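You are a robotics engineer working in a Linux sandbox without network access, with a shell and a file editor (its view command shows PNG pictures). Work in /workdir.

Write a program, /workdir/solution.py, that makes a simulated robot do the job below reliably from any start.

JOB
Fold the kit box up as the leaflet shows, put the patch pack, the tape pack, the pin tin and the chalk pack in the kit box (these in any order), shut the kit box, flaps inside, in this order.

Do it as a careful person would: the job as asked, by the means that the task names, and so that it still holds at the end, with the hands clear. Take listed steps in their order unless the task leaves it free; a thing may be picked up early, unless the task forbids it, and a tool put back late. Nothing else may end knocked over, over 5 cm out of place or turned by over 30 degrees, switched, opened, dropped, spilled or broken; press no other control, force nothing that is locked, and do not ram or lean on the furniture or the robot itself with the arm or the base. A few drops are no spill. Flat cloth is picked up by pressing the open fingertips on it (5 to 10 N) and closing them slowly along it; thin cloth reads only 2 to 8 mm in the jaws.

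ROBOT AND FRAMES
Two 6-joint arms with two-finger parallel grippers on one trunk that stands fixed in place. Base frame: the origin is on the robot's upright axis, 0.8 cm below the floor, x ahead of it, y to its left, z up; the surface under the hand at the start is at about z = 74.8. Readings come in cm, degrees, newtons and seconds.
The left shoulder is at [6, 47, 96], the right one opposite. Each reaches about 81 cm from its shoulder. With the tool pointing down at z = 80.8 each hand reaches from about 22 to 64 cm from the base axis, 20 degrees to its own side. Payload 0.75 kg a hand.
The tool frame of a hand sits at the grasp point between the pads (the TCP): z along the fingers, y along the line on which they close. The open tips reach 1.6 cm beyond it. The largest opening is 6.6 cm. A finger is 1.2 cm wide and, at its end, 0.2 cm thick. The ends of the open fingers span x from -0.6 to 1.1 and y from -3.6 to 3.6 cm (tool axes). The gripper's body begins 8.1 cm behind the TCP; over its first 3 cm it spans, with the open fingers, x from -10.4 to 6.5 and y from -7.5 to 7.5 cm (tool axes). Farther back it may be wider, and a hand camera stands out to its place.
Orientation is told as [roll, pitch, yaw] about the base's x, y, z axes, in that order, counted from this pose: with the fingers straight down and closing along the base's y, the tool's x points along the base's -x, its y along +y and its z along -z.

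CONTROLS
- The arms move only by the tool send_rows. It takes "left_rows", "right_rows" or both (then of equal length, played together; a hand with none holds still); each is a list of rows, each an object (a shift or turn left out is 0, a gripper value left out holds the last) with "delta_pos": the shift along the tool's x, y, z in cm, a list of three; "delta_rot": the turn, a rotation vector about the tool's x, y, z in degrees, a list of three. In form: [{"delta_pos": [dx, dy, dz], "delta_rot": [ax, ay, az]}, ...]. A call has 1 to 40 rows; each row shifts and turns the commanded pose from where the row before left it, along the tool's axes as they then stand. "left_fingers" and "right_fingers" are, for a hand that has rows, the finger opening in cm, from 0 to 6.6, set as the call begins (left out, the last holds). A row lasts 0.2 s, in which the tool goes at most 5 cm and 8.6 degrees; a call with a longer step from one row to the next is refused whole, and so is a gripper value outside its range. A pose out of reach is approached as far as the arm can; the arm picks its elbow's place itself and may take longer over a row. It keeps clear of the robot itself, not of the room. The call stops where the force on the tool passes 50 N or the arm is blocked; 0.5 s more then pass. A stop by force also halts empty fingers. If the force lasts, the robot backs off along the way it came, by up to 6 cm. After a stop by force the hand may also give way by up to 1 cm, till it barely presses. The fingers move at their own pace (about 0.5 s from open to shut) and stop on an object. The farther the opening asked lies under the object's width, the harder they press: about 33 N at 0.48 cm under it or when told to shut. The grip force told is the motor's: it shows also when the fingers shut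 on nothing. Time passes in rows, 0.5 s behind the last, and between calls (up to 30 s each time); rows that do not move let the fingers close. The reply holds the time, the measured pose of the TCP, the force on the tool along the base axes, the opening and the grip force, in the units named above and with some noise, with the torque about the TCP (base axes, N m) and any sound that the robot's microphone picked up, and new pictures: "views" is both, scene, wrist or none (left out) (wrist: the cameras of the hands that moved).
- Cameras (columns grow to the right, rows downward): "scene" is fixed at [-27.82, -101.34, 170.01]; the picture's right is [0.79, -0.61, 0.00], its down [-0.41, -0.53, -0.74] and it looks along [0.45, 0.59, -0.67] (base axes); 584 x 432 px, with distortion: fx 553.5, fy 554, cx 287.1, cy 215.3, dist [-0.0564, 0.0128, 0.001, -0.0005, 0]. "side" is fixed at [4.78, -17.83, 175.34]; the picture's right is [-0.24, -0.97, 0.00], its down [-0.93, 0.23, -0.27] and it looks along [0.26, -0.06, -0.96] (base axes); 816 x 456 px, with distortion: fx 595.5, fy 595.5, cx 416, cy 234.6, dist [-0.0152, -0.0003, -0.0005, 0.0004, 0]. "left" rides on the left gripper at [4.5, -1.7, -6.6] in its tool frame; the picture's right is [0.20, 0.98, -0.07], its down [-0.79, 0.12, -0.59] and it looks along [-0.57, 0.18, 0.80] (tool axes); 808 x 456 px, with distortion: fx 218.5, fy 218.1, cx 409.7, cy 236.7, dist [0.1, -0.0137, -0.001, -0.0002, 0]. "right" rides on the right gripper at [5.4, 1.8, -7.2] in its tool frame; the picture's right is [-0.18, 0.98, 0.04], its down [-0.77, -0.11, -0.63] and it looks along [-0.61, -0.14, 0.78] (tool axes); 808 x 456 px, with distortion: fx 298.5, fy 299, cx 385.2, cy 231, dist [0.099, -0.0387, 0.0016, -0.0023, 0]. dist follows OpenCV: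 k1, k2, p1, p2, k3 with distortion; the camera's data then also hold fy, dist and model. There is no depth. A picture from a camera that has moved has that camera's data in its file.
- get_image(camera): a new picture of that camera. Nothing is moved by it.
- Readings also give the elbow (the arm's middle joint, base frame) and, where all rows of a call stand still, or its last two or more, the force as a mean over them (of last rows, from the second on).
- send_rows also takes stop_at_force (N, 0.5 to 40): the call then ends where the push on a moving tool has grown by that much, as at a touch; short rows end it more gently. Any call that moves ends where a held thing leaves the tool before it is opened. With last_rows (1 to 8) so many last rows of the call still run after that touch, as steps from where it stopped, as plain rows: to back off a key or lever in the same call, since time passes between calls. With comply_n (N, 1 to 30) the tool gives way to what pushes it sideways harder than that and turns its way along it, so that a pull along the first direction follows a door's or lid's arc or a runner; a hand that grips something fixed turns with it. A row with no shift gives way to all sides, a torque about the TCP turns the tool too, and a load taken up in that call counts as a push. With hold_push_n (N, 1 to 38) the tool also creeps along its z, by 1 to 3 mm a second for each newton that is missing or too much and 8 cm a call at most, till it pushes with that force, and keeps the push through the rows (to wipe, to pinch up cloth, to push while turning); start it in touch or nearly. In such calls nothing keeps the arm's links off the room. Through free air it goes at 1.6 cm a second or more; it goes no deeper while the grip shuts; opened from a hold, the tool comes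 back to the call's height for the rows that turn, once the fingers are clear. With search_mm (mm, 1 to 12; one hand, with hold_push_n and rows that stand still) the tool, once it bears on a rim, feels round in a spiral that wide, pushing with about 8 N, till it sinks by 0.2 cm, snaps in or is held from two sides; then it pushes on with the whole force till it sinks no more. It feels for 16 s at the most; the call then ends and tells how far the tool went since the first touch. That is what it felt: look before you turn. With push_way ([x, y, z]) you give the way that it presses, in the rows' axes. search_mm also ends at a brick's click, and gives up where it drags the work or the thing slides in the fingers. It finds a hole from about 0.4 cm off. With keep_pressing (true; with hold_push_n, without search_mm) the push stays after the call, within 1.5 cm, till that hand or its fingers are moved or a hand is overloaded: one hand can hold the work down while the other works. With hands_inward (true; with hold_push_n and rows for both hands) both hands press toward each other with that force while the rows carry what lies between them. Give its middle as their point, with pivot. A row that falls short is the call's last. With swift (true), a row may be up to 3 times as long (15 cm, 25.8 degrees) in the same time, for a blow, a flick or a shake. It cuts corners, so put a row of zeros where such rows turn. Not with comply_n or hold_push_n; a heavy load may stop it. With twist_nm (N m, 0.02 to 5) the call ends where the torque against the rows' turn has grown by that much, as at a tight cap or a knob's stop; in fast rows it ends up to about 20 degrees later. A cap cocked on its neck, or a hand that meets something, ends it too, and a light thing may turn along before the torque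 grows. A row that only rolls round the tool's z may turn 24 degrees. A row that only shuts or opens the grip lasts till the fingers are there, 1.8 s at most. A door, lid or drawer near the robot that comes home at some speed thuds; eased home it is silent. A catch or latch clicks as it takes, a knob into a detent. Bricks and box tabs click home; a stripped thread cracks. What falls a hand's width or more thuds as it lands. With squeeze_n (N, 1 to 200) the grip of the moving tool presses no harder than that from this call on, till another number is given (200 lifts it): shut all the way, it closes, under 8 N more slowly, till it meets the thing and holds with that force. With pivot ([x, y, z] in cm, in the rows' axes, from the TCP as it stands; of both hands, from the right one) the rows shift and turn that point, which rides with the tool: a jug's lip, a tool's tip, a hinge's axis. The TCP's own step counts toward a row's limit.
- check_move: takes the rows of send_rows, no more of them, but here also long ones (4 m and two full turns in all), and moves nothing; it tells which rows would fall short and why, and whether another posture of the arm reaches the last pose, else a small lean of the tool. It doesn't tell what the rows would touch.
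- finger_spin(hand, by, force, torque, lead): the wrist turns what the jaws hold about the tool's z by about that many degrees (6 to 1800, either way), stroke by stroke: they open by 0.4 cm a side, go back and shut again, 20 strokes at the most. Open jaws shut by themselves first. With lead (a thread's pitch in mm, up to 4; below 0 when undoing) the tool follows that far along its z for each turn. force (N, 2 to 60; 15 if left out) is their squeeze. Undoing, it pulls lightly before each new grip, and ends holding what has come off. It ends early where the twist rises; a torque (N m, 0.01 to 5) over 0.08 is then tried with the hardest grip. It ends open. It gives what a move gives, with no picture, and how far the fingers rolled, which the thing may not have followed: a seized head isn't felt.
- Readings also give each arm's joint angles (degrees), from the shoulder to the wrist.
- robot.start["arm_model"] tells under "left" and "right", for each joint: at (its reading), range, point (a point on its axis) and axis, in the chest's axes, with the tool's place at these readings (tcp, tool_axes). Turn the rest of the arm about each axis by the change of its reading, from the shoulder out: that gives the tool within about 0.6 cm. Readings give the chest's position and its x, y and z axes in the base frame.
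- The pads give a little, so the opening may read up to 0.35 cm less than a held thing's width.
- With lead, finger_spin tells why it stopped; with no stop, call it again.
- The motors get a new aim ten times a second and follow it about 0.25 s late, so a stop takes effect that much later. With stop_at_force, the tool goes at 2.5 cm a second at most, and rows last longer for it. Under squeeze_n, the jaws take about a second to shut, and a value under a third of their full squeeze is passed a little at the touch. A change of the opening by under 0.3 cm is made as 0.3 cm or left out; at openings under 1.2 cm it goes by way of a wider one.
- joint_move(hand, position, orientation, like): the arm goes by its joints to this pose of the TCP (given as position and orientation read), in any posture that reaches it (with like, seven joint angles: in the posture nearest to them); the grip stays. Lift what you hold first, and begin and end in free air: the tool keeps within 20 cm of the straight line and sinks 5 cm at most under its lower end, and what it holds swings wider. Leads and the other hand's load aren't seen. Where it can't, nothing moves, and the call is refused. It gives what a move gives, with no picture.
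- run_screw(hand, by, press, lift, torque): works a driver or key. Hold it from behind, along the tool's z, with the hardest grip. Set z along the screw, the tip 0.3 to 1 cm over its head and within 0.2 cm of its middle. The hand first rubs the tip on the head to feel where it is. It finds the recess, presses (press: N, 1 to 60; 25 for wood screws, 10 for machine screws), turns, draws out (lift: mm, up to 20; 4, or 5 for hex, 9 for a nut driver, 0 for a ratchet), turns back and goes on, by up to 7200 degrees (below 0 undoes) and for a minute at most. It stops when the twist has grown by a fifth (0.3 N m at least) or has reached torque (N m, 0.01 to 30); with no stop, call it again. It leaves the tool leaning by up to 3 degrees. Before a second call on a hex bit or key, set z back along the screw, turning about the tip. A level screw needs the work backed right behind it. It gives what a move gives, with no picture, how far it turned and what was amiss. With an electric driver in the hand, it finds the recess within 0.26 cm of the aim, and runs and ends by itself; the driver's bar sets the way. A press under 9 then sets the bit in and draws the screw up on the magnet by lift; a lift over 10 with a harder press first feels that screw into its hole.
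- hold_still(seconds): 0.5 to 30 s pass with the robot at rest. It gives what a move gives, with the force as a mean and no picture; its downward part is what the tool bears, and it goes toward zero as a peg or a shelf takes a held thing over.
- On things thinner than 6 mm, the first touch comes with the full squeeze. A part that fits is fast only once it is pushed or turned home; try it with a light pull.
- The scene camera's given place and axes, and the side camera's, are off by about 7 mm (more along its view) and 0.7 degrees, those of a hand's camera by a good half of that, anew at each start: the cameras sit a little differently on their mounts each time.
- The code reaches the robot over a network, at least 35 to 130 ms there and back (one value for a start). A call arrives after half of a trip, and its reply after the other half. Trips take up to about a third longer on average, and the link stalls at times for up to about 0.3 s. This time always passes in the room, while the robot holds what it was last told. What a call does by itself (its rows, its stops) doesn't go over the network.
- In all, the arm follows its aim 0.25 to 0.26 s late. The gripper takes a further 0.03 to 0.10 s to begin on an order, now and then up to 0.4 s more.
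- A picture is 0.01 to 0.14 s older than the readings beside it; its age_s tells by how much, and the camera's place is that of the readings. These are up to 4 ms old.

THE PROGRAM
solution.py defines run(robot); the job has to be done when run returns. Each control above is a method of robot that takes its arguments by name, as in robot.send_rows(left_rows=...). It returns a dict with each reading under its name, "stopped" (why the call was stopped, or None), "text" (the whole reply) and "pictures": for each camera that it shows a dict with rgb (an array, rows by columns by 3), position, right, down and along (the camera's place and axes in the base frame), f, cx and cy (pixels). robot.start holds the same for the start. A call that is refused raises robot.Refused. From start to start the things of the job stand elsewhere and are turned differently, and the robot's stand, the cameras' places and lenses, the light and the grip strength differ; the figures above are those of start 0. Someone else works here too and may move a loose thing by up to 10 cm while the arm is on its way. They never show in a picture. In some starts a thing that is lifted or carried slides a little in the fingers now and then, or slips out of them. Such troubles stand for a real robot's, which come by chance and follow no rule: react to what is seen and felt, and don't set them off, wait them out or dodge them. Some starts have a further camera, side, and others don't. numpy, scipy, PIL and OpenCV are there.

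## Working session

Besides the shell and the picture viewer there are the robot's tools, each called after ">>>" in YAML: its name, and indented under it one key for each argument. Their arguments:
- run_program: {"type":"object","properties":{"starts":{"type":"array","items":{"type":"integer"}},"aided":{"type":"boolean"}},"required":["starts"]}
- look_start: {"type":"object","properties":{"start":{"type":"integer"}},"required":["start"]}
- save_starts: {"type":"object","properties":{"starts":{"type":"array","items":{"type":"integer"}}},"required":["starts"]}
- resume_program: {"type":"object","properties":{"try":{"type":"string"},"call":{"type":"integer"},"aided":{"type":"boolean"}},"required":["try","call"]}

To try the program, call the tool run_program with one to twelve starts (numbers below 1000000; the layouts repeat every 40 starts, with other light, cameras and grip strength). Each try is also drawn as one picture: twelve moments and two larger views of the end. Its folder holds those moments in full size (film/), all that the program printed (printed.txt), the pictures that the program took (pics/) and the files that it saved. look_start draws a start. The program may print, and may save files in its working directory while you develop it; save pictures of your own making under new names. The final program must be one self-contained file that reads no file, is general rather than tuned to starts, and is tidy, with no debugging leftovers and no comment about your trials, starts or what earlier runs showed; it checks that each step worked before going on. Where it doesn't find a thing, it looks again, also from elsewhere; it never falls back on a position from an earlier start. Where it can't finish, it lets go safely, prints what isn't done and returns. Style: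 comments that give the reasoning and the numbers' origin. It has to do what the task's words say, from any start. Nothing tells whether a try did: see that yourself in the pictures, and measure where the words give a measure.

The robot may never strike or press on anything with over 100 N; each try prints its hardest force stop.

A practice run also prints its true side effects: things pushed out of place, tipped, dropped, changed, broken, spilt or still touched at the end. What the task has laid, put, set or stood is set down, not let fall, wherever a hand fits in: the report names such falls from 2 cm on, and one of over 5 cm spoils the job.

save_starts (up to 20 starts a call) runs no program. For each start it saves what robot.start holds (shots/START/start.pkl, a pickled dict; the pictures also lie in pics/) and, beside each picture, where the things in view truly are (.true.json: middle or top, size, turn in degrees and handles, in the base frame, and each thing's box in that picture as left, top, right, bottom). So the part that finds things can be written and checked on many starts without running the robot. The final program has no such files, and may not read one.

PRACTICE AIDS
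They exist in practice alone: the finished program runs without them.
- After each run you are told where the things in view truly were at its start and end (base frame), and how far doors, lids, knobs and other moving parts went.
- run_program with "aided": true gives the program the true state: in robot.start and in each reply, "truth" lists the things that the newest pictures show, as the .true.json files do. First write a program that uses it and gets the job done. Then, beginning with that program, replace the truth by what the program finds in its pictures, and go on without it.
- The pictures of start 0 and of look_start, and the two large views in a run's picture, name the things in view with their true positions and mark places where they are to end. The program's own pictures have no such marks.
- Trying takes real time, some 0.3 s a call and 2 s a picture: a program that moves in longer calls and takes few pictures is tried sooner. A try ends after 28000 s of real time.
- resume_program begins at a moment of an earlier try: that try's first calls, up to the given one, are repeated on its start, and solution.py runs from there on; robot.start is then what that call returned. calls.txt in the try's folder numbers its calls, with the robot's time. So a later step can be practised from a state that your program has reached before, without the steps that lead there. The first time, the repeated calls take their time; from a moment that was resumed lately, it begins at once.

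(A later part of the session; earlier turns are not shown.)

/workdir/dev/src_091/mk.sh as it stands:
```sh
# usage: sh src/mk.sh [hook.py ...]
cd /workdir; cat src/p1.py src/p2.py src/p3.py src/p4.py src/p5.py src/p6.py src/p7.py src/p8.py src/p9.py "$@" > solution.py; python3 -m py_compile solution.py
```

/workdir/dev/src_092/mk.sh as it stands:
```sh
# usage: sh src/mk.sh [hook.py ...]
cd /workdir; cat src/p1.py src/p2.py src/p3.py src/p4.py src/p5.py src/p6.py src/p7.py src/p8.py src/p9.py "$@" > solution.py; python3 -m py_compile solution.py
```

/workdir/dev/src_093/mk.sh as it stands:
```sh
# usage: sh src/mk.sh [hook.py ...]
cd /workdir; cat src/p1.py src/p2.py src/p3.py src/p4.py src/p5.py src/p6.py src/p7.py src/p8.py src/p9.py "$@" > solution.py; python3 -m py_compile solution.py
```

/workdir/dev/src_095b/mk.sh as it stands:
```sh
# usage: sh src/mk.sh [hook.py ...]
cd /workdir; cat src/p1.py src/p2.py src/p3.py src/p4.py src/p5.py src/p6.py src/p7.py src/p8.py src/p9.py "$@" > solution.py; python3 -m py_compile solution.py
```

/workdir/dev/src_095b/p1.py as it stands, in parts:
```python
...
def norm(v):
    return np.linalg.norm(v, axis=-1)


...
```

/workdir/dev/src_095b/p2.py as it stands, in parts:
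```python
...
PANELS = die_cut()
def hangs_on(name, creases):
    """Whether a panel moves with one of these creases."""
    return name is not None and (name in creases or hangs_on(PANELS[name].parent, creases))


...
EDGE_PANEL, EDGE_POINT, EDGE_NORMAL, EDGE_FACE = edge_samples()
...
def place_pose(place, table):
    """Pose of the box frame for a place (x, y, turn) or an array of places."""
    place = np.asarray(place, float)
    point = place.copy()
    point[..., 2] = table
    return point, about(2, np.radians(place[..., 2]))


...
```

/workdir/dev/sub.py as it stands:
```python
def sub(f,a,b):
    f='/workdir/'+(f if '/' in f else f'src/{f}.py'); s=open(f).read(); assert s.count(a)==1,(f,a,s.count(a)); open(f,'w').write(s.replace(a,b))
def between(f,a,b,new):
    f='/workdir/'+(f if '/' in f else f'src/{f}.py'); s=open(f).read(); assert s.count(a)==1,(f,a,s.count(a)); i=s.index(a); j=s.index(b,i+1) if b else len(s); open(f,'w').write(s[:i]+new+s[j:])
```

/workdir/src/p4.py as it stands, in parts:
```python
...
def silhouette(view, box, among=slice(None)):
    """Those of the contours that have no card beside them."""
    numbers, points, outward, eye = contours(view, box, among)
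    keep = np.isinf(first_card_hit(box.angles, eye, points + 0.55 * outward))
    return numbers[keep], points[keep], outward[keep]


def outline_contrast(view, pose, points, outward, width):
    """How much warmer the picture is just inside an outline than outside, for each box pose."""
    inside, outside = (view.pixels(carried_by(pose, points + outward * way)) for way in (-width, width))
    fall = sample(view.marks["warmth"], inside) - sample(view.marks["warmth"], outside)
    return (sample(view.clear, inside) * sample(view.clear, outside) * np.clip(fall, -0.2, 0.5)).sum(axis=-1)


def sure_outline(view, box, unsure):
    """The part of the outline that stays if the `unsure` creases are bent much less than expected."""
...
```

```bash
cd /workdir; cat > /tmp/e.py <<'E'
exec(open('/workdir/dev/sub.py').read())
between('p4','def sure_outline(view','def agreement','''def sure_outline(view, box, unsure, every):
    """The part of the outline that stays if the `unsure` creases are bent much less than expected."""
    numbers = np.flatnonzero(np.array([not hangs_on(name, unsure) for name in PANELS])[EDGE_PANEL])[::every]
    expected = box.angles
    for box.angles in ({**expected, **{name: expected[name] / 3 for name in unsure}}, expected):
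        numbers, points, outward = silhouette(view, box, numbers)
    return points, outward


def search_place(views, box, reach, degrees, unsure=()):
    """Move the box to the place within reach that suits the pictures best, coarse to fine."""
    while reach > 0.5:
        shifts = np.linspace(-reach, reach, 15)
        changes = np.array(list(product(shifts, shifts, np.linspace(-degrees, degrees, 17))))
        poses, every = place_pose(box.place + changes, box.table), 3 if reach > 3 else 1
        scores = sum(outline_contrast(view, poses, *sure_outline(view, box, unsure, every), max(reach / 8, 0.25))
                     for view in views)
        box.place = box.place + changes[np.argmax(scores - norm(changes / (reach, reach, degrees)))]
        reach, degrees = reach / 4, degrees / 4


''')
E
python3 /tmp/e.py; cat src/p7.py; cat dev/dry3.py; (timeout 170 sh dev/dry.sh 095_start204 095_start213 095_start201 095_start215 | cut -c1-260)
```

```text
# ---------------------------------------------------------------- where to do each step

PLACES = np.array(list(product(range(26, 52, 2), range(-36, 16, 2), np.arange(-52.5, 46, 7.5))))
MOVE_STRAIN, THING_STRAIN = 4, 1.5   # moving the box is as bad as a margin of 1 cm; a thing less so
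BERTH = 2                            # kept between the things and the card or a finger at work


def strain(margin):
    """The cost of having so many cm to spare: none from 3 up, steep below 0."""
    return np.maximum(0, 3 - margin) ** 2 + 30 * np.maximum(0, -margin)


def part_spheres(part, count=None):
    spheres = hand_spheres(part.opening)[:count]
    return np.vstack([carried_by(pose, spheres) for pose in part.poses]), np.tile(spheres[:, 3], len(part.poses))


class Options:
    """The ways of doing something to the box, and how well they go at any places of it."""

    def __init__(self, room, roles, angles, peak):
        self.room, self.roles = room, roles
        before, after = card_cloud(angles), card_cloud({**angles, **peak})
        moved = norm(after - before) > 0.1
        swept = np.vstack([before, after[moved]])
        self.card = swept[np.unique(np.round(swept / 2.5), axis=0, return_index=True)[1]]
        spine = [on_panel(angles, name, EY * y) for name, y in (("front", 11), ("lid", -24))]
        self.resting = np.array([(x, y, 0) for x, y in product((-5, 5), (-5, 5))] + [p for p in spine if p[2] < 1])
        fingers = [part_spheres(part)[0] for role in roles for part in role]
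        self.footprint = np.array([point for point in np.vstack([swept] + fingers) if point[2] < 4.5]) * (1, 1, 0)
        still, anywhere = cKDTree(before[~moved]), cKDTree(swept)

        def own_strain(part):
            centres, radii = part_spheres(part, len(BODY))
            card = still if len(part.poses) > 1 else anywhere
            return strain((np.minimum(card.query(centres)[0] + 1.5, centres[:, 2] + 2) - radii).min())

        self.own = [[own_strain(part) + 0.01 * rank for rank, part in enumerate(role)] for role in roles]
        self.ways = list(product(*roles))
        self.handicaps = [strain(spheres_gap(*map(part_spheres, way)) + 1.5) if len(way) > 1 else 0
                          for way in self.ways]

    def shun(self, failed):
        self.handicaps = [handicap + MOVE_STRAIN * (way is failed) for way, handicap in zip(self.ways, self.handicaps)]

    def part_strain(self, part, box):
        points, axes = map(np.array, zip(*part.poses))
        tips, (centres, radii) = carried_by(box, points), part_spheres(part)
        q, reach = inverse(part.hand, (tips, box[1][:, None] @ axes))
        rolls_over = (np.abs(np.diff(q[..., 5])) > np.pi).any(axis=1)   # through the wrist's end stop
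        reach = reach.min(axis=1) - 20 * rolls_over
        clear = (self.room.gap(carried_by(box, centres)) - radii).min(axis=1)
        backed = np.where(points[:, 2] < 0.8, self.room.inside(tips), 9).min(axis=1)
        return strain(reach) + strain(clear + 1) + strain(backed)

    def strains(self, places):
        """One row for each way, one column for each place."""
        box = place_pose(places, self.room.table)
        card = (strain(self.room.gap(carried_by(box, self.card)).min(axis=1) + 2)
                + strain(self.room.inside(carried_by(box, self.resting)).min(axis=1)))
        parts = [[own + self.part_strain(part, box) for part, own in zip(role, owns)]
                 for role, owns in zip(self.roles, self.own)]
        return np.array([card + handicap + sum(way) for way, handicap in zip(product(*parts), self.handicaps)])

    def best(self, places):
        """The way that does best at the worst of some places, and its strain."""
        strains = self.strains(np.atleast_2d(places)).max(axis=1)
        return self.ways[strains.argmin()], strains.min()

    def covers(self, places, thing):
        """For each place, whether the card or a finger would come too near the thing."""
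        origins, axes = place_pose(places, thing.middle[2])
        distances = cKDTree(self.footprint).query(np.einsum("ni,nij->nj", thing.middle - origins, axes))[0]
        return distances < thing.radius + BERTH


def box_grips(angles):
    """To move the box, pinch a wall; while none stands, press both fingertips on the floor."""
    walls = [(out * at + bent(out, angles[name]) * 3.3, bent(out, angles[name]), out)
             for name, out, at in (("far side", EX, 8.65), ("near side", -EX, 8.65), ("front", EY, 7.82))
             if angles[name] > 68]
    if not walls:
        return [Part(hand, "press", [(EY * y + UP * CARD, slanted(tilt, roll))], OPEN)
                for hand, y, tilt, roll in product(HANDS, (0, -5), (0, 25, -25), (0, 180))]
    return [Part(hand, "pinch", [(point, frame(-up, flip * out) @ turn(EY, lean))], 3)
            for lean, (point, up, out), hand, flip in product((0, 25, -25), walls, HANDS, (1, -1))]


def drifted(places, cm):
    """Where the box gets to when it is dragged along its Y."""
    return places + place_pose(places, 0)[1] @ EY * cm


class Planner:
    """Chooses the box's place for each step: both hands reach only a small part of the table."""

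    def __init__(self, scene, steps):
        self.scene, self.options = scene, {}
        angles = scene.box.angles
        for step in steps:
            self.options[step] = Options(scene.room, step.roles(angles), angles, step.peak)
            angles = {**angles, **step.result}
        self.on_grid = {step: self.options[step].strains(drifted(PLACES, step.drift)).min(axis=0) for step in steps}

    def moving(self):
        return Options(self.scene.room, [box_grips(self.scene.box.angles)], self.scene.box.angles, {})

    def move_strains(self, goals):
        """Pressed on the table, the blank follows a turn of only about 1.5 degrees for each cm."""
        here, moving = self.scene.box.place, self.moving()
        strains = moving.strains(np.linspace(here, goals, 5).reshape(-1, 3)).reshape(-1, 5, len(goals))
        too_sharp = np.maximum(0, np.abs(goals - here)[:, 2] - 1.5 * norm((goals - here)[:, :2]) - 3)
        return strains.max(axis=1).min(axis=0) / 2 + (MOVE_STRAIN + too_sharp) * (moving.ways[0][0].choice == "press")

    def places(self, steps):
        """The cheapest row of places for the steps that are left, found from the last one back."""
        here = self.scene.box.place
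        places = np.vstack([here, PLACES])
        tables, ahead = [], 0
        for step in steps[::-1]:
            options, unmoved = self.options[step], here if step is steps[0] else drifted(here, step.drift)
            staying = np.append(options.best(unmoved)[1], self.on_grid[step]) + ahead
            in_the_way = sum(options.covers(places, thing) for thing in self.scene.things.values())
            going = staying + MOVE_STRAIN + THING_STRAIN * in_the_way + 0.05 * norm((places - here) * (1, 1, 0.3))
            if step.drift:
                going += np.inf
            elif step is steps[0]:
                likely = np.argsort(going)
                going[likely[:150]] += self.move_strains(places[likely[:150]])
                going[likely[150:]] = np.inf
            ahead = np.minimum(staying, going.min())
            tables.insert(0, (staying, going))
        chosen = [0]
        for staying, going in tables:
            chosen.append(going.argmin() if going.min() < staying[chosen[-1]] else chosen[-1])
        return places[chosen[1:]]

    def needed_ground(self, steps, places):
        """Points of the table that the box or a finger will pass over."""
        points = []
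        for step, start, goal in zip(steps, [self.scene.box.place, *places], places):
            lane = np.linspace(goal, start, 2 + int(norm(goal - start) / 6))
            points.append(carried_by(place_pose(lane, self.scene.box.table), self.options[step].footprint[::2]))
        return np.vstack([part.reshape(-1, 3) for part in points])


# kinematic dry run of the whole job on logged first states: python3 dev/dry3.py RUN..
exec(open('/workdir/dev/t10.py').read().split("if __name__")[0])
exec(open('/workdir/dev/mock.py').read().split("if __name__")[0])
JOINT_BAND=JOINT_BAND_PER_LOAD=JOINT_GIVE=JOINT_SAG=np.zeros(6)
seems_moved=lambda *a:False; track=refit=lambda *a:1
_close=Carrier.close_in
def close_in(self):
    p=_close(self); print(' %s%.0f%s'%(p.hand[0].upper(),p.strain,'' if self.level>self.scene.box.table else '>%d,%d'%tuple(p.target[:2]))); return p
Carrier.close_in=close_in
_ready=Job.make_ready
def make_ready(self,step):
    _ready(self,step); s=self.planner.options[step].best(self.box.place)[1]
    if s>8: print(' !%d'%s)
Job.make_ready=make_ready
def surveyed(run):
    import hashlib
    f='/tmp/sv_%s_%s.pkl'%(run,hashlib.md5((open('/workdir/src/p3.py').read()+open('/workdir/src/p4.py').read()).encode()).hexdigest()[:6])
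    if not os.path.exists(f):
        d=next(d for k,d in records(run) if k=='find' and len(d['views'])>15); V,box,A=unpack(d); S=Scene(); S.box=box; S.map(V)
        bad=[n for n in SIZES if n not in S.things or n in d['truth'] and norm((S.things[n].middle-d['truth'][n]['centre'])[:2])>1.8]
        if bad: print(run,'MISFOUND',bad)
        pickle.dump(dict(box=box.__dict__,things={n:tuple(t) for n,t in S.things.items()},room=S.room.__dict__),open(f,'wb'))
    return pickle.load(open(f,'rb'))
def dry(run):
    global print,View
    st=int(run.split('start')[1]); S=surveyed(run)
    m=Mock(st%40); job=Job(m); job.scene.box.__dict__.update(S['box']); job.scene.things={n:Thing(*t) for n,t in S['things'].items()}; job.scene.room=Room.__new__(Room); job.scene.room.__dict__.update(S['room']); job.box.locked=True; Drive.clicks=property(lambda s:1,lambda s,v:None); job.scene.find=lambda *a,**k:list(SIZES); job.scene.map=lambda v:0
    View=lambda *a:None; job.calibrated_views=lambda:[1]; d=job.drive
    d.push=lambda h:-d.arms[h].force[2]/0.7
    def opening(h):
        w=d.reply[h+'_opening']; f=sys._getframe(1)
        while f and f.f_code.co_name=='<listcomp>': f=f.f_back
        if w<0.3 and f.f_code.co_name=='lever': return 6.2
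        if w<0.3 and 'width' in f.f_locals: return f.f_locals['width']
        return w
    d.opening=opening; t0=time.time(); out=[]; pr=print; print=lambda *a:out.append(' '.join(map(str,a)))
    try: job.run()
    except Setback as e: print('  FAIL',e)
    print=pr
    import re
    s=''.join(o.strip()+' ' if o.startswith(' ') else '<'+''.join(x[:2] for x in o.split()[-2:])+'>' for o in out)
    s=re.sub(r'moving the box to \[(.*?)\]',lambda m:'M(%s)'%','.join(str(int(float(x))) for x in m[1].split(',')),s); s=re.sub(r'setting the (\w\w)\w* \w* aside ',r'\1:',s); s=re.sub(r'(<\w*>)+(<\w*>)',r'\2',s)
    print(st,'t%d cpu%d'%(m.t,time.time()-t0),s[:420],flush=True); return job
if __name__=='__main__':
    for run in sys.argv[1:]: dry(run)
213 t1401 cpu70 <fasi>pi:L5>38,43 M(38,8,30) <baea>M(42,-6,15) <baea>M(42,0,15) <newi>M(50,12,-52) !15 <fawi>M(48,6,-15) <thtu>M(40,2,15) <tapa>L2 <piti>L2 <papa>L2 <chpa>L3 <wiin>M(38,-2,-45) !11 <thli>
204 t1337 cpu83 <fasi>pi:L2>46,19 ta:L3>36,25 <nesi>M(42,-22,-7) <baea>pa:L4>34,35 M(40,-4,15) <newi>M(44,2,-7) <thli>M(38,2,15) <tapa>L2 <piti>L2 <papa>L3 <chpa>L5 <wiin>M(38,-10,-30) <thli>
```

```bash
cd /workdir; for r in runs/095* runs/093*; do echo $r $(tail -1 $r/log.txt) $(stat -c %y $r/log.txt | cut -c12-19); done; printf 'VERBOSE=("bringing","shutting")\n' > /tmp/o.py; sh src/mk.sh /tmp/o.py dev/hook.py
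```

```text
runs/095_start136 sim 2313 real 2347 06:57:02
runs/095_start156 sim 2375 real 2477 06:58:44
runs/095_start201 sim 2736 real 2878 07:05:58
runs/095_start202 sim 2474 real 2496 06:59:03
runs/095_start203 sim 2388 real 2504 06:59:43
runs/095_start204 sim 2350 real 2301 06:55:48
runs/095_start212 sim 732 real 639 06:28:06
runs/095_start213 sim 3928 real 5562 07:51:51
runs/095_start215 sim 3082 real 3223 07:12:17
runs/095_start218 sim 2392 real 2390 06:57:57
runs/093_start201 sim 2461 real 2381 23:18:19
runs/093_start202 sim 2834 real 2533 23:20:11
runs/093_start203 sim 2466 real 2344 23:18:23
runs/093_start204 sim 2520 real 2440 23:19:20
runs/093_start206 sim 3342 real 2856 23:25:38
runs/093_start207 sim 2695 real 2498 23:19:38
runs/093_start208 sim 2429 real 2209 23:15:29
runs/093_start209 sim 2398 real 2193 23:15:10
runs/093_start210 sim 2443 real 2140 23:13:41
runs/093_start212 sim 385 real 256 22:43:31
```

```bash
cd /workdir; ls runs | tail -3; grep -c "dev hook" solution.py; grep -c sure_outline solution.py
```

```text
095_start213
095_start215
095_start218
1
2
```

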